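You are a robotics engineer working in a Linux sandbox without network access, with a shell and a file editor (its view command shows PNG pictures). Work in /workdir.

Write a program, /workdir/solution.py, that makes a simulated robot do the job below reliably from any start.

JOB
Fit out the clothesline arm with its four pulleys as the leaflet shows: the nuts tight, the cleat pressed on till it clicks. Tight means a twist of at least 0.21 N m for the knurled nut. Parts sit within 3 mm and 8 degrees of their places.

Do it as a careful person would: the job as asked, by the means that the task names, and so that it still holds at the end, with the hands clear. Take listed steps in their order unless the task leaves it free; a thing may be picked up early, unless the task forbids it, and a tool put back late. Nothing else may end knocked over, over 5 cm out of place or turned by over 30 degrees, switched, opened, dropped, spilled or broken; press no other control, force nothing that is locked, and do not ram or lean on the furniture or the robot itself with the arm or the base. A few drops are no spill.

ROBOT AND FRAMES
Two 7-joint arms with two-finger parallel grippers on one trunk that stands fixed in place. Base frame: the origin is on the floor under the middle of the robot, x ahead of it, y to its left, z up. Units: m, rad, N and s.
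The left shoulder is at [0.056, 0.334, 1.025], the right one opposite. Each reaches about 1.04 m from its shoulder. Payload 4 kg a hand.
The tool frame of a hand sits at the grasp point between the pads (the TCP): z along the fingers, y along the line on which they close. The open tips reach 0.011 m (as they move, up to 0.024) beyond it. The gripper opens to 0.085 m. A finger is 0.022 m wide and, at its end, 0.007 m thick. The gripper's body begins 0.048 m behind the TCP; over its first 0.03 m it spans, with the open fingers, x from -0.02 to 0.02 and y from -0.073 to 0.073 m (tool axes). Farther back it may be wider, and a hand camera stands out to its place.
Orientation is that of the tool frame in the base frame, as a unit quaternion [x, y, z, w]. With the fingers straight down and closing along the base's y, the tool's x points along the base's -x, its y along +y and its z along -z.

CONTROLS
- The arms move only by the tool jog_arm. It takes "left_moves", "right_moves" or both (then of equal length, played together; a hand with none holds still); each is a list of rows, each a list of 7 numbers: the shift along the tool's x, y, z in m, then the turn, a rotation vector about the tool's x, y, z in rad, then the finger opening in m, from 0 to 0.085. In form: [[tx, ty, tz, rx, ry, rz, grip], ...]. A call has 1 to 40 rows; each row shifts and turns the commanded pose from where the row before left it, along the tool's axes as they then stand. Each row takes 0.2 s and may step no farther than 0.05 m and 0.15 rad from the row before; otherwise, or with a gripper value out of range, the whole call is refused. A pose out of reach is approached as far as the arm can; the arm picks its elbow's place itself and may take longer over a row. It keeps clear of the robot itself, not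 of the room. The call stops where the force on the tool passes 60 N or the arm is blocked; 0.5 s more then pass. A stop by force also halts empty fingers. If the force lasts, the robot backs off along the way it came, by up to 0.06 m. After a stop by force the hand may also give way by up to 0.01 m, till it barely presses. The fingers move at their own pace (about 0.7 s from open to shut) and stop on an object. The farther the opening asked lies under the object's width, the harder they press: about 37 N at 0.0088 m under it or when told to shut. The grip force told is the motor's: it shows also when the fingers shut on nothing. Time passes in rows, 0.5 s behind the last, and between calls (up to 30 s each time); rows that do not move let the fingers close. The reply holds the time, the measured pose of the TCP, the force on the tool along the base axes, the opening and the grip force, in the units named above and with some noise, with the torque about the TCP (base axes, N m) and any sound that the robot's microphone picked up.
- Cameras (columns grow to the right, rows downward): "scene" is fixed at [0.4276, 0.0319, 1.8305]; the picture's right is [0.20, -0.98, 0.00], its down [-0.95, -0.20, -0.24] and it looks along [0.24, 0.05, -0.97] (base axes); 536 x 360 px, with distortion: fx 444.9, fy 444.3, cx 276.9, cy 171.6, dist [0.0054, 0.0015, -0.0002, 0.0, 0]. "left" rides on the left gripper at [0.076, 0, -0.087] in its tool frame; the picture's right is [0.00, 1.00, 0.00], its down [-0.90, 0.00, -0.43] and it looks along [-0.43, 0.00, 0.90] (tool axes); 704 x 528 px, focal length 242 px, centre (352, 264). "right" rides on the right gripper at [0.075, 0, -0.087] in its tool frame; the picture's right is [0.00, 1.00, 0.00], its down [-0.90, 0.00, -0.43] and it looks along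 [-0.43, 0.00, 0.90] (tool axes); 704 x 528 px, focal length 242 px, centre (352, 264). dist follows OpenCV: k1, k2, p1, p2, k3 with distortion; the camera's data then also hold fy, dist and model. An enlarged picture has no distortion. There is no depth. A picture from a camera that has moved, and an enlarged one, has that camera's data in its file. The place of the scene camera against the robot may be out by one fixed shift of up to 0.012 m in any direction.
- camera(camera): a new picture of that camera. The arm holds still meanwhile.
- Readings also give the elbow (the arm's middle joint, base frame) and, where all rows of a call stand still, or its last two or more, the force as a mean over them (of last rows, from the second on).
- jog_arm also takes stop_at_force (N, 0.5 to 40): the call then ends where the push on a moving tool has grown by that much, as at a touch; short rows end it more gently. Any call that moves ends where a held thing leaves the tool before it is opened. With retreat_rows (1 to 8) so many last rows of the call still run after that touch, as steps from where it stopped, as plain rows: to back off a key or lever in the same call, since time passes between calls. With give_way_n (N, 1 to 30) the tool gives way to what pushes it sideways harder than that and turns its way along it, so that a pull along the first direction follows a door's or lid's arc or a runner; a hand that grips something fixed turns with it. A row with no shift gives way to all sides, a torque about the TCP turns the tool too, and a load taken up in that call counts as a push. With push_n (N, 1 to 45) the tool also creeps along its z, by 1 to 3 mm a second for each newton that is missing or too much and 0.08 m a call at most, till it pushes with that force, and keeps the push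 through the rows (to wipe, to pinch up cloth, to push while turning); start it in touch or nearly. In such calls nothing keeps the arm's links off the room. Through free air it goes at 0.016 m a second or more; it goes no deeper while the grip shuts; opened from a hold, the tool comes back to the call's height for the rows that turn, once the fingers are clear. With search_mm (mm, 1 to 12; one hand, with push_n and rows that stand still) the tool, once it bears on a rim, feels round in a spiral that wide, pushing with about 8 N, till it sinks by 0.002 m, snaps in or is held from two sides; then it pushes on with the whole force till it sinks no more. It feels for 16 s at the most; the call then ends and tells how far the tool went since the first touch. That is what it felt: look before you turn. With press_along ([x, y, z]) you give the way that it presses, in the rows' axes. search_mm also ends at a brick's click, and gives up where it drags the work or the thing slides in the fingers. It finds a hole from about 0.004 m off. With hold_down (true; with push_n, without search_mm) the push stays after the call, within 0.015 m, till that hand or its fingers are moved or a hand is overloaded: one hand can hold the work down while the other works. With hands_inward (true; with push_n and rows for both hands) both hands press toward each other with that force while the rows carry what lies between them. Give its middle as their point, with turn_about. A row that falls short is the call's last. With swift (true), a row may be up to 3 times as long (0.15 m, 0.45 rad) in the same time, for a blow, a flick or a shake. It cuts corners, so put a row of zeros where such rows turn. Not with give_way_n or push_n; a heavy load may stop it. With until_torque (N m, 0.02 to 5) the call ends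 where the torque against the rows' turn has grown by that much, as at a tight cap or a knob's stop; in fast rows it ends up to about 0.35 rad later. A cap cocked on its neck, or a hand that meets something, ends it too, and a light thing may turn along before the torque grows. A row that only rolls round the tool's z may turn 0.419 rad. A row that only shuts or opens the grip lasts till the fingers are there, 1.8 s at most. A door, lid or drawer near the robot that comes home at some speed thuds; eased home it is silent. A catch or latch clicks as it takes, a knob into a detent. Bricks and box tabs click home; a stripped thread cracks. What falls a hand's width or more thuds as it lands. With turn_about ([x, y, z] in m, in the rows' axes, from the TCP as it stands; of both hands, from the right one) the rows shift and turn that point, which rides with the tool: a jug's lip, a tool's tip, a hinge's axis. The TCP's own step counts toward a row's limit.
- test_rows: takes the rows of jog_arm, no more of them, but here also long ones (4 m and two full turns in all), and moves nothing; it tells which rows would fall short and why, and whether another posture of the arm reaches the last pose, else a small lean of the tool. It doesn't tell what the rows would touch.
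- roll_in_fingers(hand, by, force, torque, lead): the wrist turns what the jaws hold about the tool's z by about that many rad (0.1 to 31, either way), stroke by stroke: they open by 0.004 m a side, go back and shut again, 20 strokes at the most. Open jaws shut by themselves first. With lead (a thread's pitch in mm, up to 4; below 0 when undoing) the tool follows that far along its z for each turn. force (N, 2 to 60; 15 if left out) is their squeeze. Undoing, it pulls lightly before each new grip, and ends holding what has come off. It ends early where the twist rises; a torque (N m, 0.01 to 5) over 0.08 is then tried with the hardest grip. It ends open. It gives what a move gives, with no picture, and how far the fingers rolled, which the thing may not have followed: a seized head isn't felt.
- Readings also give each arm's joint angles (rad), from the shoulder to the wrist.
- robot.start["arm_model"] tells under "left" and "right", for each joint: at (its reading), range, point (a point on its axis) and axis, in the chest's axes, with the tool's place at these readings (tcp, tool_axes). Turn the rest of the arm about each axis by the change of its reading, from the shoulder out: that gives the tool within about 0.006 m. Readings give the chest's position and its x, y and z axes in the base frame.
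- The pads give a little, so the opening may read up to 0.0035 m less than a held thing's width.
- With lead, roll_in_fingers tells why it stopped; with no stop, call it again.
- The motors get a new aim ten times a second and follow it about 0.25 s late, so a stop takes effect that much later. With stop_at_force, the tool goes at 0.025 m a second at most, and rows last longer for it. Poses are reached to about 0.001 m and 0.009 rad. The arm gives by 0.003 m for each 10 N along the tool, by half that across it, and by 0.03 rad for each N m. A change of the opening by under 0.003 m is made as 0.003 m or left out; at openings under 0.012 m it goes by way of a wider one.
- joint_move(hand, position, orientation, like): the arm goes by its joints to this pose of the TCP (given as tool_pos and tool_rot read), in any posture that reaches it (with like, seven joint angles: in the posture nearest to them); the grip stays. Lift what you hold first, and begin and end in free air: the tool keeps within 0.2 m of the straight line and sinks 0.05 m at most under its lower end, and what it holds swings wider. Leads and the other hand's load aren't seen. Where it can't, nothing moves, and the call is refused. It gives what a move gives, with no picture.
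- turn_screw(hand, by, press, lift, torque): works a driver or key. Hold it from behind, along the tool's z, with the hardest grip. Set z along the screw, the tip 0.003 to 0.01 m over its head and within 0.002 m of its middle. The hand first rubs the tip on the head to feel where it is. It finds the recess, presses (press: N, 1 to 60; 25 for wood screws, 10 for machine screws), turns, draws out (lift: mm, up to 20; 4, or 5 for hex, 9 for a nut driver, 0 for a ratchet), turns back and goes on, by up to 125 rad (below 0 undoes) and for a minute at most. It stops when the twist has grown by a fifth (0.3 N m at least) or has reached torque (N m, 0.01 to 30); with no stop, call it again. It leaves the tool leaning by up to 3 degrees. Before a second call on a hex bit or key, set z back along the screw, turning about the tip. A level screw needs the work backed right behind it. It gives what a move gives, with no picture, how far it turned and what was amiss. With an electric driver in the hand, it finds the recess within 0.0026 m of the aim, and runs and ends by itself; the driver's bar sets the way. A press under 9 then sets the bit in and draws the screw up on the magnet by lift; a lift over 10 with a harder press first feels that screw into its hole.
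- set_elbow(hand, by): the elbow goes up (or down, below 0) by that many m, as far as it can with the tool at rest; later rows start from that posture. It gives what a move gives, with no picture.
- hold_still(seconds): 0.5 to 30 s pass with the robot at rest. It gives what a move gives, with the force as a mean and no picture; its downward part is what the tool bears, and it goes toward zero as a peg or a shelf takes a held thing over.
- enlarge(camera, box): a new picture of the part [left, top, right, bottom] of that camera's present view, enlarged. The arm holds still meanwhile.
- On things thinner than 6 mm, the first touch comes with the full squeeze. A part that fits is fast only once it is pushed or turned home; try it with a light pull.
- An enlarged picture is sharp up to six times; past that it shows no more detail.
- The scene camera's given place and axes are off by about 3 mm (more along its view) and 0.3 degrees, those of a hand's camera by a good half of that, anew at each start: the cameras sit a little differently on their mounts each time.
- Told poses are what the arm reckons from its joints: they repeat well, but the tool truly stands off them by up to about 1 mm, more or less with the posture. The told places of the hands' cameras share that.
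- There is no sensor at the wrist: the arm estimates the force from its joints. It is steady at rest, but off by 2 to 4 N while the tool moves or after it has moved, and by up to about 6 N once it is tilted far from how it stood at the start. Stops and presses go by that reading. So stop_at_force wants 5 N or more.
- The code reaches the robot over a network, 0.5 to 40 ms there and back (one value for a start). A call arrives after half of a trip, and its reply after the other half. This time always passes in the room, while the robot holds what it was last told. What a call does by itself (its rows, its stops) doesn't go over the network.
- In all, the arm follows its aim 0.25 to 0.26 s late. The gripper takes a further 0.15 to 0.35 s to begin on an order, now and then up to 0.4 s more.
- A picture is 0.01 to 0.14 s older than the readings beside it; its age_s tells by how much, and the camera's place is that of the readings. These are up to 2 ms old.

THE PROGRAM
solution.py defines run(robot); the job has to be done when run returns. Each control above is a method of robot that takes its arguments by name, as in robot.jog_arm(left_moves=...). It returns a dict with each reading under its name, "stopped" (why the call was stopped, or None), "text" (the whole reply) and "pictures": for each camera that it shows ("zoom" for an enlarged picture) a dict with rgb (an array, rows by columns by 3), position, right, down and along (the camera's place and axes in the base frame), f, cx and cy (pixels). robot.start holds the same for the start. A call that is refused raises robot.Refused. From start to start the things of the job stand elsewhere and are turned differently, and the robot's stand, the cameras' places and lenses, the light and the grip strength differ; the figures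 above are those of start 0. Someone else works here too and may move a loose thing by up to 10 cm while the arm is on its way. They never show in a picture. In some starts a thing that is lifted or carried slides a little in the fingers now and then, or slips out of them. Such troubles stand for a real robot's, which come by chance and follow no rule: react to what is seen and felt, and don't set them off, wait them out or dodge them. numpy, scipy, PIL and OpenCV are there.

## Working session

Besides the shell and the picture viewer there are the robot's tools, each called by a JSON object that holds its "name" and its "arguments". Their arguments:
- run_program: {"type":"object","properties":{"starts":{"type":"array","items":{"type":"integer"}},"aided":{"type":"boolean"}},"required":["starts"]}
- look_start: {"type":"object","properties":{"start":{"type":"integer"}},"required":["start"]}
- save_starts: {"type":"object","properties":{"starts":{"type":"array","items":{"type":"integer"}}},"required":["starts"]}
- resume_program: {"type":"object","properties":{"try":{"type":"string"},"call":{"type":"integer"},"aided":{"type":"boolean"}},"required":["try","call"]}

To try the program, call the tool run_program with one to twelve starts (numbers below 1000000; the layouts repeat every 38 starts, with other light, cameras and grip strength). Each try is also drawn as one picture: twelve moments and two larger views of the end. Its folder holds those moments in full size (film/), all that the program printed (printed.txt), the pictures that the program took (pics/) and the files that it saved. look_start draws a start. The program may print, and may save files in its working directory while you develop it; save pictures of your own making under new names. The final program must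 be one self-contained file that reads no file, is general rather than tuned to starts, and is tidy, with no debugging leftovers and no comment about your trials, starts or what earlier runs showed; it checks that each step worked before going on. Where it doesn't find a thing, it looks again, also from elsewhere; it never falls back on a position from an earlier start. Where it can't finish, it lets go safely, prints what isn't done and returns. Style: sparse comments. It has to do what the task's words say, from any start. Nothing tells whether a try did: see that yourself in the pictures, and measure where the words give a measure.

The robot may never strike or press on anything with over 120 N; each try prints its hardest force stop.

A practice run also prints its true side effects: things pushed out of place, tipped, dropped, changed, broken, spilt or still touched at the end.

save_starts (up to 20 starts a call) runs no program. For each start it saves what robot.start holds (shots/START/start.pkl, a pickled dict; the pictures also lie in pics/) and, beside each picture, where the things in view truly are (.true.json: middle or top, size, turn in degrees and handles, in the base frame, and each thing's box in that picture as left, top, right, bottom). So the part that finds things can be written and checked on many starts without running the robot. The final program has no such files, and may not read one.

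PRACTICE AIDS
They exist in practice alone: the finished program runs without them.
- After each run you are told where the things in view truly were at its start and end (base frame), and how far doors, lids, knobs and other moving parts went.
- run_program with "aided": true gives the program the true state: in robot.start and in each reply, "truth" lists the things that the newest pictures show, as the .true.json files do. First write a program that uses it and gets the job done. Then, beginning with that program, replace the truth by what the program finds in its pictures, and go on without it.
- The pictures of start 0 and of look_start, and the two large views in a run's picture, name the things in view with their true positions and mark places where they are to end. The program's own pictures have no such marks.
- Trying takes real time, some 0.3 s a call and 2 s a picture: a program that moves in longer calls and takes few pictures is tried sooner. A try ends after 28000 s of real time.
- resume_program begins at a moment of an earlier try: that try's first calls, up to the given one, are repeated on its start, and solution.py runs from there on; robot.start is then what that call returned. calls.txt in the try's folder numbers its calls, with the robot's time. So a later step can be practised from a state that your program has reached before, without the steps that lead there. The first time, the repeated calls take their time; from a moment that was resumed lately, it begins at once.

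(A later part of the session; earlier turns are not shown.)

```bash
cd /workdir/dev; ls -la; wc -l p1_vision.py p2_hand.py p3_job.py; cat mk.sh; cat p2_hand.py
```

```text
total 464
drwxr-xr-x 2 agent agent  4096 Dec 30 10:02 .
drwxr-xr-x 7 agent agent  4096 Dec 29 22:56 ..
-rw-r--r-- 1 agent agent  2039 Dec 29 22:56 base0.py
-rw-r--r-- 1 agent agent  2678 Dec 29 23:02 base1.py
-rw-r--r-- 1 agent agent   969 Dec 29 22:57 e1.py
-rw-r--r-- 1 agent agent  1072 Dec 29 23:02 e2.py
-rw-r--r-- 1 agent agent  2322 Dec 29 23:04 e3.py
-rw-r--r-- 1 agent agent   597 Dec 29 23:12 e4.py
-rw-r--r-- 1 agent agent   185 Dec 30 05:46 ed.py
-rw-r--r-- 1 agent agent   763 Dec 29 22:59 geo.py
-rw-r--r-- 1 agent agent  6418 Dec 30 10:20 hooks.py
-rwxr-xr-x 1 agent agent   417 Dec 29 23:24 mk.sh
-rw-r--r-- 1 agent agent 15319 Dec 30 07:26 p1.bak
-rw-r--r-- 1 agent agent 15627 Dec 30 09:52 p1.v023b
-rw-r--r-- 1 agent agent 17535 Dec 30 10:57 p1_vision.py
-rw-r--r-- 1 agent agent 14061 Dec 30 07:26 p2.bak
-rw-r--r-- 1 agent agent 14213 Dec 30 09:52 p2.v023b
-rw-r--r-- 1 agent agent 14800 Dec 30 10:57 p2_hand.py
-rw-r--r-- 1 agent agent 24539 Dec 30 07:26 p3.bak
-rw-r--r-- 1 agent agent 24949 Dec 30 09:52 p3.v023b
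-rw-r--r-- 1 agent agent 31456 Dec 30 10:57 p3_job.py
-rw-r--r-- 1 agent agent  1779 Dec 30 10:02 show.py
-rw-r--r-- 1 agent agent 63791 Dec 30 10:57 sol.py
-rw-r--r-- 1 agent agent  1531 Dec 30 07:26 st.py
-rw-r--r-- 1 agent agent   339 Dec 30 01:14 state.py
-rw-r--r-- 1 agent agent  2024 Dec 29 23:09 t1.py
-rw-r--r-- 1 agent agent  1140 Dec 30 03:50 t10.py
-rw-r--r-- 1 agent agent   843 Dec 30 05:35 t11.py
-rw-r--r-- 1 agent agent   523 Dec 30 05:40 t12.py
-rw-r--r-- 1 agent agent  1567 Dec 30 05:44 t13.py
-rw-r--r-- 1 agent agent   360 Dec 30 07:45 t14.py
-rw-r--r-- 1 agent agent  1247 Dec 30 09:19 t15.py
-rw-r--r-- 1 agent agent   606 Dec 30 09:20 t16.py
-rw-r--r-- 1 agent agent  1633 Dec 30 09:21 t17.py
-rw-r--r-- 1 agent agent   840 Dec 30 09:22 t18.py
-rw-r--r-- 1 agent agent  1383 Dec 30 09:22 t19.py
-rw-r--r-- 1 agent agent   709 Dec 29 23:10 t2.py
-rw-r--r-- 1 agent agent   960 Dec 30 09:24 t20.py
-rw-r--r-- 1 agent agent  1388 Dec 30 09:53 t21.py
-rw-r--r-- 1 agent agent  1571 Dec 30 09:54 t22.py
-rw-r--r-- 1 agent agent  1374 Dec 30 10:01 t23.py
-rw-r--r-- 1 agent agent  2886 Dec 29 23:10 t3.py
-rw-r--r-- 1 agent agent   673 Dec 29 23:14 t4.py
-rw-r--r-- 1 agent agent  1178 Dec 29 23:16 t5.py
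-rw-r--r-- 1 agent agent   533 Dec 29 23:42 t6.py
-rw-r--r-- 1 agent agent   295 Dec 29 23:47 t7.py
-rw-r--r-- 1 agent agent  2338 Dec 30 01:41 t8.py
-rw-r--r-- 1 agent agent  1148 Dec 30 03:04 t9.py
-rw-r--r-- 1 agent agent  2654 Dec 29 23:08 v0.py
-rw-r--r-- 1 agent agent  1378 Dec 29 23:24 x1.py
-rw-r--r-- 1 agent agent   106 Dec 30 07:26 x10.py
-rw-r--r-- 1 agent agent  2034 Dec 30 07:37 x11.py
-rw-r--r-- 1 agent agent  1035 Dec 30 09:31 x12.py
-rw-r--r-- 1 agent agent  2192 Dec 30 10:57 x13.py
-rw-r--r-- 1 agent agent  1186 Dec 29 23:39 x2.py
-rw-r--r-- 1 agent agent   207 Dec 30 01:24 x3.py
-rw-r--r-- 1 agent agent  1889 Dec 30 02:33 x4.py
-rw-r--r-- 1 agent agent  3105 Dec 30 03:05 x5.py
-rw-r--r-- 1 agent agent  1399 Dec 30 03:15 x6.py
-rw-r--r-- 1 agent agent  1205 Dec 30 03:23 x7.py
-rw-r--r-- 1 agent agent  1651 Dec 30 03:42 x8.py
-rw-r--r-- 1 agent agent  1218 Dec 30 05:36 x9.py
-rw-r--r-- 1 agent agent  1176 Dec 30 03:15 xlib.py
  384 p1_vision.py
  330 p2_hand.py
  644 p3_job.py
 1358 total
#!/bin/bash
# mk.sh [experiment]  -> solution.py with hooks;  mk.sh final -> without
cd /workdir/dev
if [ "$1" = final ]; then cat p1_vision.py p2_hand.py p3_job.py > ../solution.py; else cat p1_vision.py p2_hand.py p3_job.py hooks.py $1 > ../solution.py; fi
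cat p1_vision.py p2_hand.py p3_job.py > sol.py
python3 -m pyflakes sol.py 2>/dev/null; python3 -c "import ast;ast.parse(open('/workdir/solution.py').read())"


# ---------------------------------------------------------------- hands

SHOULDER = np.array([0.056, 0.334, 1.025])
WRIST = 0.3095            # behind the TCP
REACH = 0.708             # from shoulder to wrist, with some bend left in the elbow
STRETCH = 0.722
OPEN = 0.085
LENS = np.array([0.0755, 0.0, -0.087])
LENS_AXES = np.array([[0, -0.9026, -0.4304], [1, 0, 0], [0, -0.4304, 0.9026]])
DOWN = np.diag([1.0, -1.0, -1.0])
CLEAR = TABLE + 0.068     # nothing on the table near the work is as high as this
HOVER = CLEAR + 0.025     # for the TCP of an empty hand
GIVE = 0.8 * MM           # upward, of the outstretched arm, for each newton
DRIFT = 0.34 * MM         # outward, likewise


class Trouble(Exception):
    """A step that did not work out and is worth another try."""


class Unfinished(Exception):
    """The job cannot go on."""


@dataclass(eq=False)
class Pose:
    pos: np.ndarray
    rot: np.ndarray

    def shifted(self, by):
        return Pose(self.pos + by, self.rot)

    def at(self, z):
        return Pose(at_height(self.pos, z), self.rot)

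    @property
    def angles(self):
        return Rotation.from_matrix(self.rot @ DOWN).as_euler("ZXY")

    @property
    def heading(self):
        """Level direction from the fingers to the camera's side."""
        azimuth = self.angles[0]
        return np.array([np.cos(azimuth), np.sin(azimuth), 0.0])


def tool_axes(azimuth, lean=0.0):
    """Fingers down, the camera toward azimuth; lean swings the fingertips that way."""
    return turn(azimuth * UP) @ turn([0, -lean, 0]) @ DOWN


def fingertip(width):
    """How far the tips reach beyond the TCP at this opening."""
    return np.sqrt(0.0575 ** 2 - (width / 2 - 0.0055) ** 2) - 0.033


def gripper_points(width):
    """Points on the fingers, body and camera, in the tool frame."""
    tip, points = fingertip(width), []
    for back, thick in ((0, 7), (8, 13), (20, 13), (38, 13), (44, 30)):
        points += [(x * MM, side * (width / 2 + share * thick * MM), tip - back * MM)
                   for x in (-11, -5, 0, 5, 11) for side in (-1, 1) for share in (0, 1)]
    points += [(x, y, -0.048) for x in (-0.02, 0.02) for y in np.linspace(-0.073, 0.073, 9)]
    points += [LENS + (x, y, 0.015) for x in (-0.02, 0.025) for y in (-0.025, 0, 0.025)]
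    return np.array(points)


class Hand:
    def __init__(self, robot, side):
        self.robot, self.side = robot, side
        self.sign = 1 if side == "left" else -1
        self.shoulder = SHOULDER * (1, self.sign, 1)
        self.lens, self.lens_axes = LENS, LENS_AXES
        self.optics = robot.start["pictures"][side]
        self.grip = OPEN
        self.held = None      # the pose in the tool frame of what the hand carries
        self.parallax = np.zeros(3)
        self.clicks = 0
        self.read(robot.start)
        self.aim, self.usual_joints = self.pose, self.joints

    def read(self, reply):
        self.pose = Pose(np.array(reply[f"{self.side}_tool_pos"]),
                         Rotation.from_quat(reply[f"{self.side}_tool_rot"]).as_matrix())
        self.width = reply[f"{self.side}_grip_width"]
        self.force = reply[f"{self.side}_ft_force"][2]
        self.clicks += bool(re.search("heard:.*(click|snap)", reply["text"]))
        self.joints = [float(angle) for angle in reply[f"{self.side}_joint angles"]]
        return reply

    def bearing(self, point):
        return float(np.arctan2(point[1] - self.shoulder[1], point[0] - self.shoulder[0]))

    def span(self, pose):
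        return norm(pose.pos - WRIST * pose.rot[:, 2] - self.shoulder)

    def within_reach(self, pose):
        arm = pose.pos - WRIST * pose.rot[:, 2] - self.shoulder
        level = np.sqrt(STRETCH ** 2 - arm[2] ** 2)
        return pose.shifted(-flat(arm) * max(0.0, 1 - level / norm(flat(arm))))

    def rows(self, poses, step):
        rows, last, angles = [], self.aim, self.aim.angles
        roll = -self.sign * self.joints[6]
        angles[0] = roll + wrap(angles[0] - roll)
        pos = last.pos
        for goal in poses:
            aim = goal.angles
            if abs(wrap(aim[0] - angles[0])) < 0.2:
                aim[0] = angles[0] + wrap(aim[0] - angles[0])
            else:
                aim[0] = self.bearing(goal.pos) + wrap(aim[0] - self.bearing(goal.pos))
            count = max(1, int(np.ceil(max(norm(goal.pos - pos) / step, norm(aim - angles) / 0.125))))
            for share in np.arange(1, count + 1) / count:
                axes = Rotation.from_euler("ZXY", angles + share * (aim - angles)).as_matrix() @ DOWN
                pose = self.within_reach(Pose(pos + share * (goal.pos - pos), axes))
                shift = pose.pos - last.pos
                pose.pos = last.pos + shift * min(1.0, 0.049 / max(norm(shift), 1e-9))
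                rows.append([*(last.rot.T @ (pose.pos - last.pos)),
                             *Rotation.from_matrix(last.rot.T @ pose.rot).as_rotvec(), self.grip])
                last = pose
            pos, angles = goal.pos, aim
        return rows

    def jog(self, rows, **options):
        """Rows start from the commanded pose; aim follows it, averaging out the arm's scatter."""
        rows = np.array(rows, float)
        reply = self.read(self.robot.jog_arm(**{f"{self.side}_moves": rows.tolist()}, **options))
        for row in rows:
            self.aim = Pose(self.aim.pos + self.aim.rot @ row[:3], self.aim.rot @ turn(row[3:6]))
        if not (options or reply["stopped"]) and norm(self.pose.pos - self.aim.pos) > 2 * MM:
            self.read(self.robot.hold_still(seconds=0.5))
        shift = self.pose.pos - self.aim.pos
        twist = Rotation.from_matrix(self.aim.rot.T @ self.pose.rot).as_rotvec()
        if reply["stopped"]:
            share = 1.0
        elif "stop_at_force" in options and norm(shift) > 1.2 * MM:
            share = 0.0
        else:
            share = 1.0 if norm(shift) > 3 * MM or norm(twist) > 0.025 else 0.35
        self.aim = Pose(self.aim.pos + share * shift, self.aim.rot @ turn(share * twist))
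        return reply

    def move(self, *poses, step=0.04, **options):
        rows = self.rows(poses, step)
        for first in range(0, len(rows), 40):
            reply = self.jog(rows[first:first + 40], **options)
            if reply["stopped"]:
                break
        return reply

    def travel(self, goal, floor, step=0.04):
        """Goes to goal, with the TCP no lower than floor wherever it moves sideways."""
        path = [goal]
        if goal.pos[2] < floor:
            path.insert(0, goal.at(floor))
        if self.pose.pos[2] < floor - 3 * MM:
            path[:0] = [self.aim.at(floor)] * 2
        stopped = self.move(*path, step=step)["stopped"]
        if stopped or norm(self.pose.pos - self.within_reach(goal).pos) > 5 * MM:
            raise Trouble(f"the {self.side} hand did not get there: {stopped or 'out of reach'}")

    def lower(self, goal, force):
        """Goes down toward goal till it touches something; returns how far above goal it ends."""
        self.move(goal.shifted(-(MM + GIVE * force) * UP), step=2.5 * MM, stop_at_force=force)
        return self.ease_off(goal)

    def thrust(self, force):
        """How far past a contact to aim for this force straight down, with no drag sideways."""
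        outward = flat(self.pose.pos - self.shoulder)
        return -force * (GIVE * UP + DRIFT * outward / norm(outward))

    def press(self, goal, force):
        self.move(goal.shifted(self.thrust(force) - MM * UP), step=2.5 * MM, stop_at_force=force)
        return self.ease_off(goal)

    def bear_down(self, goal, force):
        """Like press, from a touch on, for more force than the arm stops at."""
        self.move(self.aim.shifted(self.thrust(0.6 * force)), step=4 * MM, stop_at_force=40)
        for _ in range(16):
            if self.force > force or self.move(self.aim.shifted(self.thrust(4)), stop_at_force=40)["stopped"]:
                break
        return self.ease_off(goal)

    def ease_off(self, goal):
        if self.pose.pos[2] > self.aim.pos[2] + 1.2 * MM:
            self.move(Pose(self.pose.pos, self.aim.rot))
        return self.pose.pos[2] - goal.pos[2]

    def rise(self, z):
        if self.pose.pos[2] < z - 3 * MM:
            self.move(self.aim.at(z), step=0.02)

    def set_grip(self, width):
        self.grip = float(np.clip(width, 0, OPEN))
        return self.jog([[0, 0, 0, 0, 0, 0, self.grip]])

    def turn_rows(self, angle, grip):
        count = int(np.ceil(abs(angle) / 0.41))
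        return [[0, 0, 0, 0, 0, angle / count, grip]] * count

    def roll_in_fingers(self, **options):
        reply = self.read(self.robot.roll_in_fingers(hand=self.side, **options))
        self.aim, self.grip = self.pose, min(self.width, OPEN)
        return reply

    def camera(self):
        return self.pose.pos + self.pose.rot @ self.lens, self.pose.rot @ self.lens_axes

    def look(self, point, radius):
        """An enlarged picture of what lies within radius of the point."""
        pos, rot = self.camera()
        local = (point - pos) @ rot
        size = np.array(self.optics["rgb"].shape[1::-1])
        middle = self.optics["f"] * local[:2] / local[2] + (self.optics["cx"], self.optics["cy"])
        half = np.clip(radius * self.optics["f"] / local[2] / size[1], 1 / 12, 1 / 2) * size
        middle = np.clip(middle, half, size - half)
        box = [int(round(v)) for v in (*(middle - half), *(middle + half))]
        return View(self.robot.enlarge(camera=self.side, box=box)["pictures"]["zoom"], pos, rot)

    def covers(self, points):
        x, y, z = np.moveaxis((points - self.pose.pos) @ self.pose.rot, -1, 0)
        out = np.abs(y) - self.width / 2
        return (np.abs(x) < 12 * MM) & (out > -0.5 * MM) & (out < 25 * MM) & (z < fingertip(self.width) + MM)

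    def carried(self, thing):
        """The thing's pose in the tool frame."""
        return replace(thing, pos=(thing.pos - self.pose.pos) @ self.pose.rot, rot=self.pose.rot.T @ thing.rot)

    @property
    def load(self):
        """The pose in the base frame of what the hand carries."""
        held = self.held
        return replace(held, pos=self.pose.pos + self.pose.rot @ held.pos, rot=self.pose.rot @ held.rot)

    @property
    def loaded(self):
        return self.held is not None and self.width > 0.5 * min(self.held.kind.half)

    def look_at_load(self):
        load = self.load
        view = self.look(load.pos, max(load.kind.half) + 8 * MM)
        view.pos = view.pos - self.pose.rot @ self.parallax
        return view

    def note_hold(self, thing):
        """Learns how the thing sits between the jaws, while it still stands where it was seen.

        A small offset is put down to the slanting view, not to the thing.
        """
        self.held, self.parallax = self.carried(thing), np.zeros(3)
        self.held.pos[1] = 0.0
        load, view, heading = self.load, self.look_at_load(), self.pose.heading
        tries = [refine(view, replace(load, pos=load.pos + off * MM * heading), (1, 1, 0), hand=self)
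                 for off in np.arange(-6, 6.1, 1.5)]
        found = max(tries, key=lambda fit: fit.score - 0.03 * norm(fit.pos - load.pos) / MM)
        if found.score < 0.55:
            found = replace(load, score=found.score)
        if norm(found.pos - load.pos) < 2.4 * MM:
            self.parallax, found.pos = (found.pos - load.pos) @ self.pose.rot, load.pos
        self.held = self.carried(found)

    def check_hold(self):
        """Looks whether the load has sunk or swung in the fingers, and takes that in."""
        load = self.load
        if not self.loaded:
            raise Trouble(f"the {load.kind.name} has slipped out of the fingers")
        view = self.look_at_load()
        unmoved = refine(view, load, (0.1, 0.1, 0.2), hand=self).score
        if unmoved > 0.55 * load.score:
            return
        swing = 0.08 * np.abs(self.pose.rot[:, 1] @ load.rot[:, :2])
        tries = [refine(view, replace(load, pos=load.pos - drop * MM * UP), (0.3, 0.3, 4), swing, self, reaches=WIDE)
                 for drop in np.arange(0, 11, 2.5)]
        found = max(tries, key=lambda fit: fit.score - 0.5 * norm(fit.rot[:, 2] - load.rot[:, 2]))
        if found.score > max(0.6, unmoved + 0.2):
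            self.held = self.carried(found)
        elif unmoved < 0.35 * load.score:
            raise Trouble(f"the {load.kind.name} has slid in the fingers")

    @property
    def rest(self):
        return Pose(np.array([0.38, 0.50 * self.sign, 0.98]), tool_axes(0.0))

    def park(self):
        if norm(self.rest.pos - self.pose.pos) > 0.01:
            self.travel(self.rest, HOVER + 0.02)

    def unbend(self):
        """Brings a wrist that has swung through back into its usual posture."""
        if self.joints[5] * self.usual_joints[5] < 0:
            self.rise(self.rest.pos[2])
            self.read(self.robot.joint_move(hand=self.side, position=self.rest.pos.tolist(), like=self.usual_joints,
                                            orientation=Rotation.from_matrix(self.rest.rot).as_quat().tolist()))
            self.aim = self.pose


def calibrate(hand, target):
    """Finds how the camera sits on the hand from views of one round part."""
    kind, bearing = target.kind, hand.bearing(target.pos)
    shots = []
    for azimuth, lean, back, rise in ((-1.5, 0, 0, 0), (-0.7, 0, 0.07, 0), (-0.5, 0.4, 0.02, 0), (0, 0, 0.02, 0.06),
                                      (0.5, 0.4, 0.02, 0), (0.7, 0, 0.07, 0), (1.5, 0, 0, 0)):
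        pose = Pose(at_height(target.pos, HOVER + rise), tool_axes(bearing + azimuth, lean))
        hand.travel(pose.shifted(-back * pose.heading), HOVER)
        view = hand.look(target.pos, kind.half[0] + 12 * MM)
        rough = match([view], kind, target.pos, 13 * MM, 0.5 * MM)[0]
        fit = refine(view, rough, (10, 10, 15), hand=hand, size=0, reaches=WIDE)
        if fit.score > 0.6:
            shots.append((hand.pose, (fit.pos - view.pos) @ view.rot))
        elif not shots:
            return False

    def errors(values):
        lens, axes = LENS + values[:3] * MM, LENS_AXES @ turn(values[3:6] * MM)
        rows = [values[:3] / 5, values[3:6] / 6, [values[8] / 0.7, values[9] / 8]]
        for pose, seen in shots:
            ray = pose.rot @ axes @ seen
            gap = (pose.pos + pose.rot @ lens + ray * (1 + values[9] * MM) - target.pos) / MM - values[6:9]
            ray /= norm(ray)
            rows.append((gap - 0.7 * (gap @ ray) * ray) / 0.15)
        return np.concatenate(rows)

    result = least_squares(errors, np.zeros(10), loss="soft_l1")
    if len(shots) < 6 or np.percentile(np.abs(result.fun), 90) > 4:
        return False
    hand.lens, hand.lens_axes = LENS + result.x[:3] * MM, LENS_AXES @ turn(result.x[3:6] * MM)
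    return True
```

```bash
cd /workdir/dev; sed -n 1,420p p3_job.py
```

```text
# ---------------------------------------------------------------- planning

LEANS = np.arange(0, 0.56, 0.05)


@dataclass(eq=False)
class Plan:
    hand: Hand
    thing: Thing
    lean: float
    crosswise: bool      # the jaws close along the thing's x axis
    take: float          # azimuths of the tool
    put: float
    cost: float

    @property
    def width(self):
        return jaw_width(self.thing.kind, self.crosswise)

    @property
    def backward(self):
        return self.thing.kind.period > np.pi and np.cos(self.take - self.thing.yaw) < 0


def jaw_width(kind, crosswise):
    return 2 * kind.half[0] if crosswise else kind.width


def grasp_pose(thing, azimuth, lean, width):
    """With a lean the thing's axis runs near the pads' lowest corner, so that they meet all of it."""
    axes, aside = tool_axes(azimuth, lean), 7 * MM * np.clip(lean / 0.3, -1, 1)
    anchor = thing.foot + (thing.kind.tips + (11 * MM - abs(aside)) * np.sin(abs(lean))) * UP
    return Pose(anchor - axes @ (-aside, 0, fingertip(width)), axes)


def clearance(points, obstacles):
    return min((float(thing.distance(points).min()) for thing in obstacles), default=1.0)


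def best_azimuth(hand, thing, lean, crosswise, margin, obstacles):
    """The cost and the azimuth of the best way to have the thing between the jaws."""
    bearing, width = hand.bearing(thing.pos), jaw_width(thing.kind, crosswise)
    if thing.kind.period:
        offsets = wrap(thing.yaw + crosswise * np.pi / 2 + np.array([0, np.pi]) - bearing)
    else:
        offsets = np.radians(np.arange(-90, 91, 10))
    gripper = gripper_points(width + 2 * margin)
    near = [other for other in obstacles if other.distance(thing.foot) < 0.12]
    best = (np.inf, 0.0)
    for offset in offsets[np.abs(offsets) < 2.3]:
        pose = grasp_pose(thing, bearing + offset, lean, width)
        span = hand.span(pose)
        if span > REACH or hand.span(pose.at(TABLE + 0.085)) > STRETCH - 4 * MM:
            continue
        room = clearance(pose.pos + gripper @ pose.rot.T, near)
        if room > 0.5 * MM:
            cost = 0.2 * offset ** 2 + max(0, 6 - room / MM) + 40 * max(0, span - 0.69)
            best = min(best, (cost, bearing + offset))
    return best


def plan_move(hand, thing, goal, obstacles, leans, crosswise=False):
    obstacles = [other for other in obstacles if other is not thing]
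    plans = []
    for lean in leans:
        taking = best_azimuth(hand, thing, lean, crosswise, thing.kind.margin, obstacles)
        putting = best_azimuth(hand, goal, lean, crosswise, 3 * MM, obstacles)
        cost = taking[0] + putting[0] + 6 * lean + crosswise
        if np.isfinite(cost):
            plans.append(Plan(hand, thing, lean, crosswise, taking[1], putting[1], cost))
    return plans


def tool_pose_for(held, goal, azimuth):
    """Where the tool must be for the held thing to stand upright at goal, turned near azimuth."""
    level = Pose(goal.pos, held.rot.T)
    spin = azimuth - level.angles[0]
    if held.kind.period:
        spin = goal.yaw + np.round((spin - goal.yaw) / held.kind.period) * held.kind.period
    axes = turn(spin * UP) @ level.rot
    return Pose(goal.pos - axes @ held.pos, axes)


# ---------------------------------------------------------------- what is where

LEFT_SIDE, RIGHT_SIDE, MIDDLE = (0.62, 0.32), (0.62, -0.24), (0.64, 0.06)
ELSEWHERE = ((0.52, 0.46), (0.52, -0.38), (0.52, -0.02), (0.74, 0.40), (0.74, -0.30), (0.74, 0.12))


def places_of(kind):
    return (4,) if kind is CLEAT else (0, 1, 2, 3)


class Bench:
    """Knows where the rail, the trays and the parts are, and finds them again."""

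    def __init__(self, robot):
        self.left, self.right = self.hands = Hand(robot, "left"), Hand(robot, "right")
        self.rail = None
        self.trays, self.loose, self.fitted = [], [], []

    def use(self, hand):
        (self.right if hand is self.left else self.left).park()
        return hand

    def overview(self, station):
        x, y = station
        hand = self.use(self.left if y > 0 else self.right)
        hand.travel(Pose(np.array([x - 0.17, y, 1.05]), tool_axes(0.0, 0.35)), HOVER + 0.03)
        return hand.look(np.array([x, y, TABLE]), 0.24)

    def take_stock(self, station):
        view, centre, span = self.overview(station), np.array([*station, TABLE]), (0.25, 0.37)
        tray = match([view], TRAY, centre + TRAY.height * UP, span, 2 * MM, all_yaws(TRAY, np.radians(1.5)))[0]
        if tray.score > 0.6:
            self.trays = [other for other in self.trays if other.distance(tray.foot) > 0] + [tray]
        found = [thing for thing in scan_parts(view, centre, span)
                 if not self.on_rail(thing) and (thing.score > 0.58 or self.floor(thing.pos) > TABLE)]
        unseen = [thing for thing in self.loose if not view.inside(view.project(thing.pos), 50)]
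        self.loose = found + [thing for thing in unseen if all(other.distance(thing.foot) > 0 for other in found)]

    def wanted(self, kind):
        return sum((kind, place) not in self.fitted for place in places_of(kind))

    def parts(self, kind):
        """The likeliest of the loose parts seen, no more than there can be."""
        seen = [thing for thing in self.loose if thing.kind is kind]
        return sorted(seen, key=lambda thing: -thing.score)[:self.wanted(kind)]

    def search(self, kind):
        """Looks from one place after another till all the loose parts of this kind are seen."""
        sides = (LEFT_SIDE, MIDDLE, RIGHT_SIDE)
        for count, station in enumerate((sides if kind in (BUSH, PULLEY) else sides[::-1]) + ELSEWHERE):
            self.take_stock(station)
            if len(self.parts(kind)) >= (self.wanted(kind) if count < 2 else 1):
                return

    def inspect(self, kind, centre, span):
        """The likeliest way in which a further part of this kind stands or lies near centre, from two views."""
        hand = self.use(min(self.hands, key=lambda hand: norm(centre - hand.shoulder)))
        pose = Pose(at_height(centre, HOVER + span), tool_axes(hand.bearing(centre), 0.25))
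        views = []
        for aside in (-0.035, 0.035):
            hand.travel(pose.shifted(aside * pose.rot[:, 1] - 0.07 * pose.heading), HOVER)
            views.append(hand.look(at_height(centre, TRAY_FLOOR), span + 0.03))
        found = [thing for shape in (kind, *FALLEN[kind]) for floor in TABLE + np.array([0, 4, 9, 14, 19]) * MM
                 for thing in match(views, shape, at_height(centre, floor + shape.height), span, 0.7 * MM,
                                    all_yaws(shape, 0.06), count=5)]
        known = self.fixtures() + [thing for other in PARTS for thing in self.parts(other)]
        found = [thing for thing in found if thing.overlap(known) < (0.5 if thing.kind is kind else 0.25)
                 and (kind.colour == "grey" or right_colour(views[0], thing))]
        return max(found, key=lambda thing: thing.score * (1 if thing.kind is kind else 1.2),
                   default=upright(kind, centre))

    def comb(self, kind, first):
        """Inspects the table piece by piece, from this point outward, till a part is plainly seen."""
        grid = [np.array([x, y, TABLE]) for x in (0.45, 0.61, 0.77) for y in np.arange(-0.48, 0.6, 0.16)]
        found = []
        for centre in sorted([first] + grid, key=lambda point: norm(point - first)):
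            found.append(self.inspect(kind, centre, 0.085))
            if found[-1].score > 0.6:
                return found[-1]
        return max(found, key=lambda thing: thing.score - 0.3 * norm(thing.foot - first))

    def on_rail(self, thing):
        return any(norm(flat(thing.pos - self.seat(kind, place).pos)) < 0.025 for kind, place in self.fitted)

    def floor(self, point):
        return TRAY_FLOOR if any(tray.distance(at_height(point, TABLE)) < 0 for tray in self.trays) else TABLE

    def post(self, place):
        kind = PEG if place == 4 else STUD
        return upright(kind, at_height(self.rail.point(PLACES[place]), TABLE + kind.height), self.rail.yaw)

    def seat(self, kind, place):
        yaw = self.rail.yaw + (np.pi / 2 if kind is CLEAT else 0)
        return upright(kind, at_height(self.rail.point(PLACES[place]), TABLE + kind.seat), yaw)

    def fixtures(self, but_place=None):
        x, y = TRAY.half[0] - 3 * MM, TRAY.half[1] - 3 * MM
        rims = [block(tray.point(*middle), half, tray.yaw) for tray in self.trays for side in (-1, 1)
                for middle, half in (((side * x, 0), (3 * MM, y)), ((0, side * y), (x, 3 * MM)))]
        rail = [block(self.rail.point(TUBE_MIDDLE), TUBE.half, self.rail.yaw),
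                block(at_height(self.rail.point(-0.054), TABLE + 0.06), (0.002, 0.045), self.rail.yaw)]
        posts = [self.post(place) for place in range(5) if place != but_place]
        fitted = [self.seat(kind, place) for kind, place in self.fitted if place != but_place]
        return rims + rail + posts + fitted

    def obstacles(self, but_place=None):
        return self.fixtures(but_place) + self.loose

    def sight_post(self, hand, place):
        """The top of the post, or of the nut that hides it, or None."""
        post = self.post(place)
        view = hand.look(post.pos, 24 * MM)
        found = locate(view, self.seat(NUT, place) if (NUT, place) in self.fitted else post, 10 * MM, hand, swing=0.1)
        return found if found.score > 0.5 else None

    def find_rail(self):
        """Finds the rail from high up, then takes its line from two studs seen closely."""
        before = self.rail
        for station in (MIDDLE, (0.60, 0.16), (0.66, -0.06)):
            for self.rail in scan_rail(self.overview(station), np.array([*station, TABLE]), (0.22, 0.22), before):
                if self.align_rail():
                    return
        self.rail = before
        raise Trouble("the clothesline arm was not found")

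    def stand_over(self, place, rather):
        """Brings a camera over this post and returns its hand."""
        post = self.post(place)
        hand = self.use(min(self.hands, key=lambda hand: max(norm(flat(post.pos - hand.shoulder)), 0.8)
                            + MM * (hand is not rather)))
        pose = Pose(at_height(post.pos, HOVER + 0.01), tool_axes(hand.bearing(post.pos), 0.25))
        hand.travel(pose.shifted(-0.06 * pose.heading), HOVER + 0.01)
        return hand

    def align_rail(self):
        tips = {}
        for place in (0, 2, 1, 3):
            found = self.sight_post(self.stand_over(place, self.left), place)
            if found is not None:
                tips[place] = found.pos
            if len(tips) == 2:
                first, last = sorted(tips)
                along = flat(tips[last] - tips[first])
                if abs(norm(along) - PLACES[last] + PLACES[first]) > 3 * MM:
                    return False
                origin = tips[first] - PLACES[first] * along / norm(along)
                self.rail = upright(TUBE, at_height(origin, TABLE + TUBE.height), np.arctan2(along[1], along[0]))
                return True
        return False

    def sight_part(self, hand, kind, place):
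        """The part of this kind that is on the post, at its seat or stuck above it, or None."""
        seat = self.seat(kind, place)
        view = hand.look(seat.pos + 5 * MM * UP, max(kind.half) + 18 * MM)
        tries = [refine(view, replace(seat, pos=seat.pos + above * UP), (0.5, 0.5, 15), (0.03, 0.03), hand,
                        reaches=WIDE) for above in np.arange(-2.5, 17, 2.5) * MM]
        found = max(tries, key=lambda thing: thing.score - 0.05 * norm(flat(thing.pos - seat.pos)) / MM)
        return found if found.score > (0.7 if kind is NUT else 0.5) else None

    def get_ready(self):
        for hand, kind, side in ((self.right, NUT, RIGHT_SIDE), (self.left, PULLEY, LEFT_SIDE)):
            for attempt, aside in enumerate((0, 0, 0.1, -0.1)):
                self.take_stock((side[0], side[1] + aside))
                targets = sorted(self.parts(kind), key=lambda thing: norm(thing.pos - hand.shoulder))
                if targets and calibrate(self.use(hand), targets[attempt % 2 % len(targets)]):
                    break
            else:
                raise Trouble(f"no {kind.name} was seen clearly")
            self.take_stock(side)
        self.find_rail()

    def spare_spot(self, kind):
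        """A bare place on the table that both hands reach."""
        corner, shape, cell = np.array([0.36, -0.25]), (120, 170), 3 * MM
        edges, seen = self.overview(MIDDLE).slopes(corner, shape, cell, TABLE)
        bare = cv2.distanceTransform(((np.abs(edges) < 0.02 ** 2) & seen).astype(np.uint8), cv2.DIST_L2, 5) * cell
        spots = np.stack(np.broadcast_arrays(corner[0] + cell * np.arange(shape[0])[:, None],
                                             corner[1] + cell * np.arange(shape[1])[None], TABLE), -1)
        room = np.min([thing.distance(spots) for thing in self.obstacles() + self.trays], axis=0)
        far = np.max([np.linalg.norm((spots - hand.shoulder)[..., :2], axis=-1) for hand in self.hands], axis=0)
        merit = np.minimum(bare, 0.06) + np.minimum(room, 0.08) - 0.3 * np.abs(far - 0.6) - (far > 0.68)
        best = spots[np.unravel_index(merit.argmax(), shape)]
        return upright(kind, best + kind.height * UP, self.seat(kind, 0).yaw, 1.0)


# ---------------------------------------------------------------- the job

PITCH = 1.25 * MM
NUT_TORQUE = 0.33
STROKE = 4.6
FLANGE = 2 * MM
PUSHING_WIDTH = {BUSH: 16 * MM, PULLEY: 19 * MM, GUARD: 12 * MM, CLEAT: 0.0}
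# A part is on its post when it stops no higher than this above its seat.
ENTERED = {BUSH: 24 * MM, PULLEY: 20 * MM, GUARD: 5 * MM, NUT: 7.8 * MM, CLEAT: 4 * MM}


class Job(Bench):
    def __init__(self, robot):
        super().__init__(robot)
        self.source = None    # where the load came from, and the tool's azimuth there
        self.mishap = np.array([*MIDDLE, TABLE])

    # ------------------------------------------------------------ gripping and carrying

    def grip(self, hand, thing, azimuth, lean, width, slack=0.0):
        pose = grasp_pose(thing, azimuth, lean, width)
        hand.travel(pose.shifted((thing.kind.height - thing.kind.tips + 6 * MM) * UP), HOVER)
        hand.move(pose, step=0.005, stop_at_force=8)
        if hand.pose.pos[2] > pose.pos[2] + 2.5 * MM:
            raise Trouble(f"the fingers met something beside the {thing.kind.name}")
        hand.set_grip(0)
        if abs(hand.width - width + MM) > 3.5 * MM + slack:
            hand.set_grip(max(width, hand.width) + 10 * MM)
            raise Trouble(f"the {thing.kind.name} was not gripped")

    def plan_grip(self, thing, place, leans):
        """Readies the hand that best grips what stands at this place of the rail."""
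        plans = [plan for hand in self.hands
                 for plan in plan_move(hand, thing, thing, self.obstacles(but_place=place), leans)]
        if not plans:
            raise Trouble(f"the {thing.kind.name} is out of reach")
        plan = min(plans, key=lambda plan: plan.cost)
        self.use(plan.hand).grip = min(OPEN, plan.width + 2 * thing.kind.margin)
        return plan

    def take(self, plan):
        hand, thing, kind = self.use(plan.hand), plan.thing, plan.thing.kind
        thing.pos = at_height(thing.pos, self.floor(thing.pos) + kind.height)
        pose = grasp_pose(thing, plan.take, plan.lean, plan.width)
        hand.grip = min(OPEN, plan.width + 2 * kind.margin)
        hand.travel(pose.at(HOVER).shifted(-0.07 * pose.heading), HOVER)
        view = hand.look(thing.pos, max(kind.half) + 15 * MM)
        found = locate(view, thing, 12 * MM, hand)
        if found.score < (0.35 if right_colour(view, found) else 0.85):
            raise Trouble(f"the {kind.name} is not where it was")
        azimuth = plan.take + wrap(found.yaw - thing.yaw)
        thing.pos, thing.rot = at_height(found.pos, thing.pos[2]), found.rot
        self.grip(hand, thing, azimuth, plan.lean, plan.width)
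        self.loose.remove(thing)
        self.source = thing, azimuth
        hand.note_hold(thing if kind.period else upright(kind, thing.pos, azimuth))

    def carrying_height(self, hand):
        return CLEAR + hand.pose.pos[2] - hand.load.foot[2]

    def let_go(self, hand):
        hand.set_grip(hand.width + 7 * MM)
        hand.held = None
        hand.rise(HOVER)

    def put_down(self, hand, goal, azimuth):
        pose = tool_pose_for(hand.held, goal, azimuth)
        hand.travel(pose.shifted(20 * MM * UP), self.carrying_height(hand), 0.03)
        if hand.lower(pose.shifted(-8 * MM * UP), 6) < -4 * MM:
            raise Trouble(f"there is nothing to set the {goal.kind.name} on")
        self.let_go(hand)
        self.loose.append(goal)

    # ------------------------------------------------------------ parts that have fallen

    def pick_up(self, hand, thing, azimuth, lean, along=0.0):
        width = thing.kind.width
        self.use(hand).grip = min(OPEN, width + 2 * thing.kind.margin)
        self.grip(hand, replace(thing, pos=thing.point(along)), azimuth, lean, width, slack=6 * MM)
        self.source, hand.held = (thing, azimuth), hand.carried(thing)

    def plan_lowest_grip(self, thing, spot):
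        """The way to the spot with the fingers as far down as the things around allow, or None."""
        for tips in np.arange(self.floor(thing.pos) + 2 * MM - thing.foot[2], thing.kind.tips + 2 * MM, 2 * MM):
            kind = replace(thing.kind, tips=tips)
            goal = upright(kind, spot + kind.height * UP, thing.yaw)
            plans = [plan for hand in self.hands
                     for plan in plan_move(hand, replace(thing, kind=kind), goal, self.obstacles(), LEANS)]
            if plans:
                return min(plans, key=lambda plan: plan.cost + 3 * plan.backward)
        return None

    def lay_out(self, plan, spot, yaw):
        """Lays the part on the spot with its top toward yaw, or as near to that as the wrist allows."""
        thing = plan.thing
        put = yaw + plan.backward * np.copysign(1.9, plan.hand.bearing(spot) - yaw)
        self.pick_up(plan.hand, thing, plan.take, plan.lean)
        self.put_down(plan.hand, upright(thing.kind, spot + thing.kind.height * UP, thing.yaw + put - plan.take), put)

    def tip_up(self, hand, thing, azimuth):
        """Turns the part by nearly a quarter about the jaws' axis; its weight does the rest."""
        kind = replace(thing.kind, tips=2 * MM)
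        tipped = replace(kind, height=2 * kind.half[0])
        thing = upright(kind, at_height(thing.pos, TABLE + kind.height), azimuth)
        self.pick_up(hand, thing, azimuth, -0.25, along=22 * MM - kind.half[0])
        hand.held = hand.carried(Thing(tipped, thing.point(kind.half[0], 0, -kind.height / 2),
                                       thing.rot @ turn([0, 1.4, 0])))
        self.put_down(hand, upright(tipped, at_height(thing.pos, TABLE + tipped.height), azimuth), azimuth)
        hand.unbend()

    def stand_up(self, kind, thing):
        """Makes a loose, upright part of one that may lie or lean; if it is hemmed in, it has to wait."""
        spot = None
        for _ in range(8):
            if thing.score < 0.35:
                return
            at_spot = spot is not None and norm(flat(thing.pos - spot)) < 0.025
            level = thing.score > 0.65 and thing.foot[2] < self.floor(thing.pos) + 6 * MM
            if thing.kind is kind and (level or at_spot):
                self.loose.append(thing)
                return
            spot = self.spare_spot(kind).foot if spot is None else spot
            farther = max(self.hands, key=lambda hand: norm(spot - hand.shoulder))
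            outward = farther.bearing(spot)
            askew = wrap(thing.yaw - outward, thing.kind.period) if thing.kind.period else 0.0
            if at_spot and abs(askew) < 0.4:
                self.tip_up(farther, thing, outward + askew)
            elif plan := self.plan_lowest_grip(thing, spot):
                self.lay_out(plan, spot, outward)
            else:
                self.loose.append(block(thing.pos, thing.kind.half, thing.yaw))
                return
            thing = self.inspect(kind, self.loose.pop().pos, 0.035)

    def round_up(self, kind):
        """Finds the loose parts again, with a close look for any that is in a new place or missing."""
        known = self.parts(kind)
        self.search(kind)
        for thing in self.parts(kind):
            if all(norm(flat(thing.pos - other.pos)) > 6 * MM for other in known):
                self.loose.remove(thing)
                self.stand_up(kind, self.inspect(kind, thing.pos, 0.035))
        if not self.parts(kind):
            self.stand_up(kind, self.comb(kind, self.mishap))
        elif len(self.parts(kind)) < self.wanted(kind):
            thing = self.inspect(kind, self.mishap, 0.085)
            if thing.score > 0.6:
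                self.stand_up(kind, thing)

    # ------------------------------------------------------------ mounting
```

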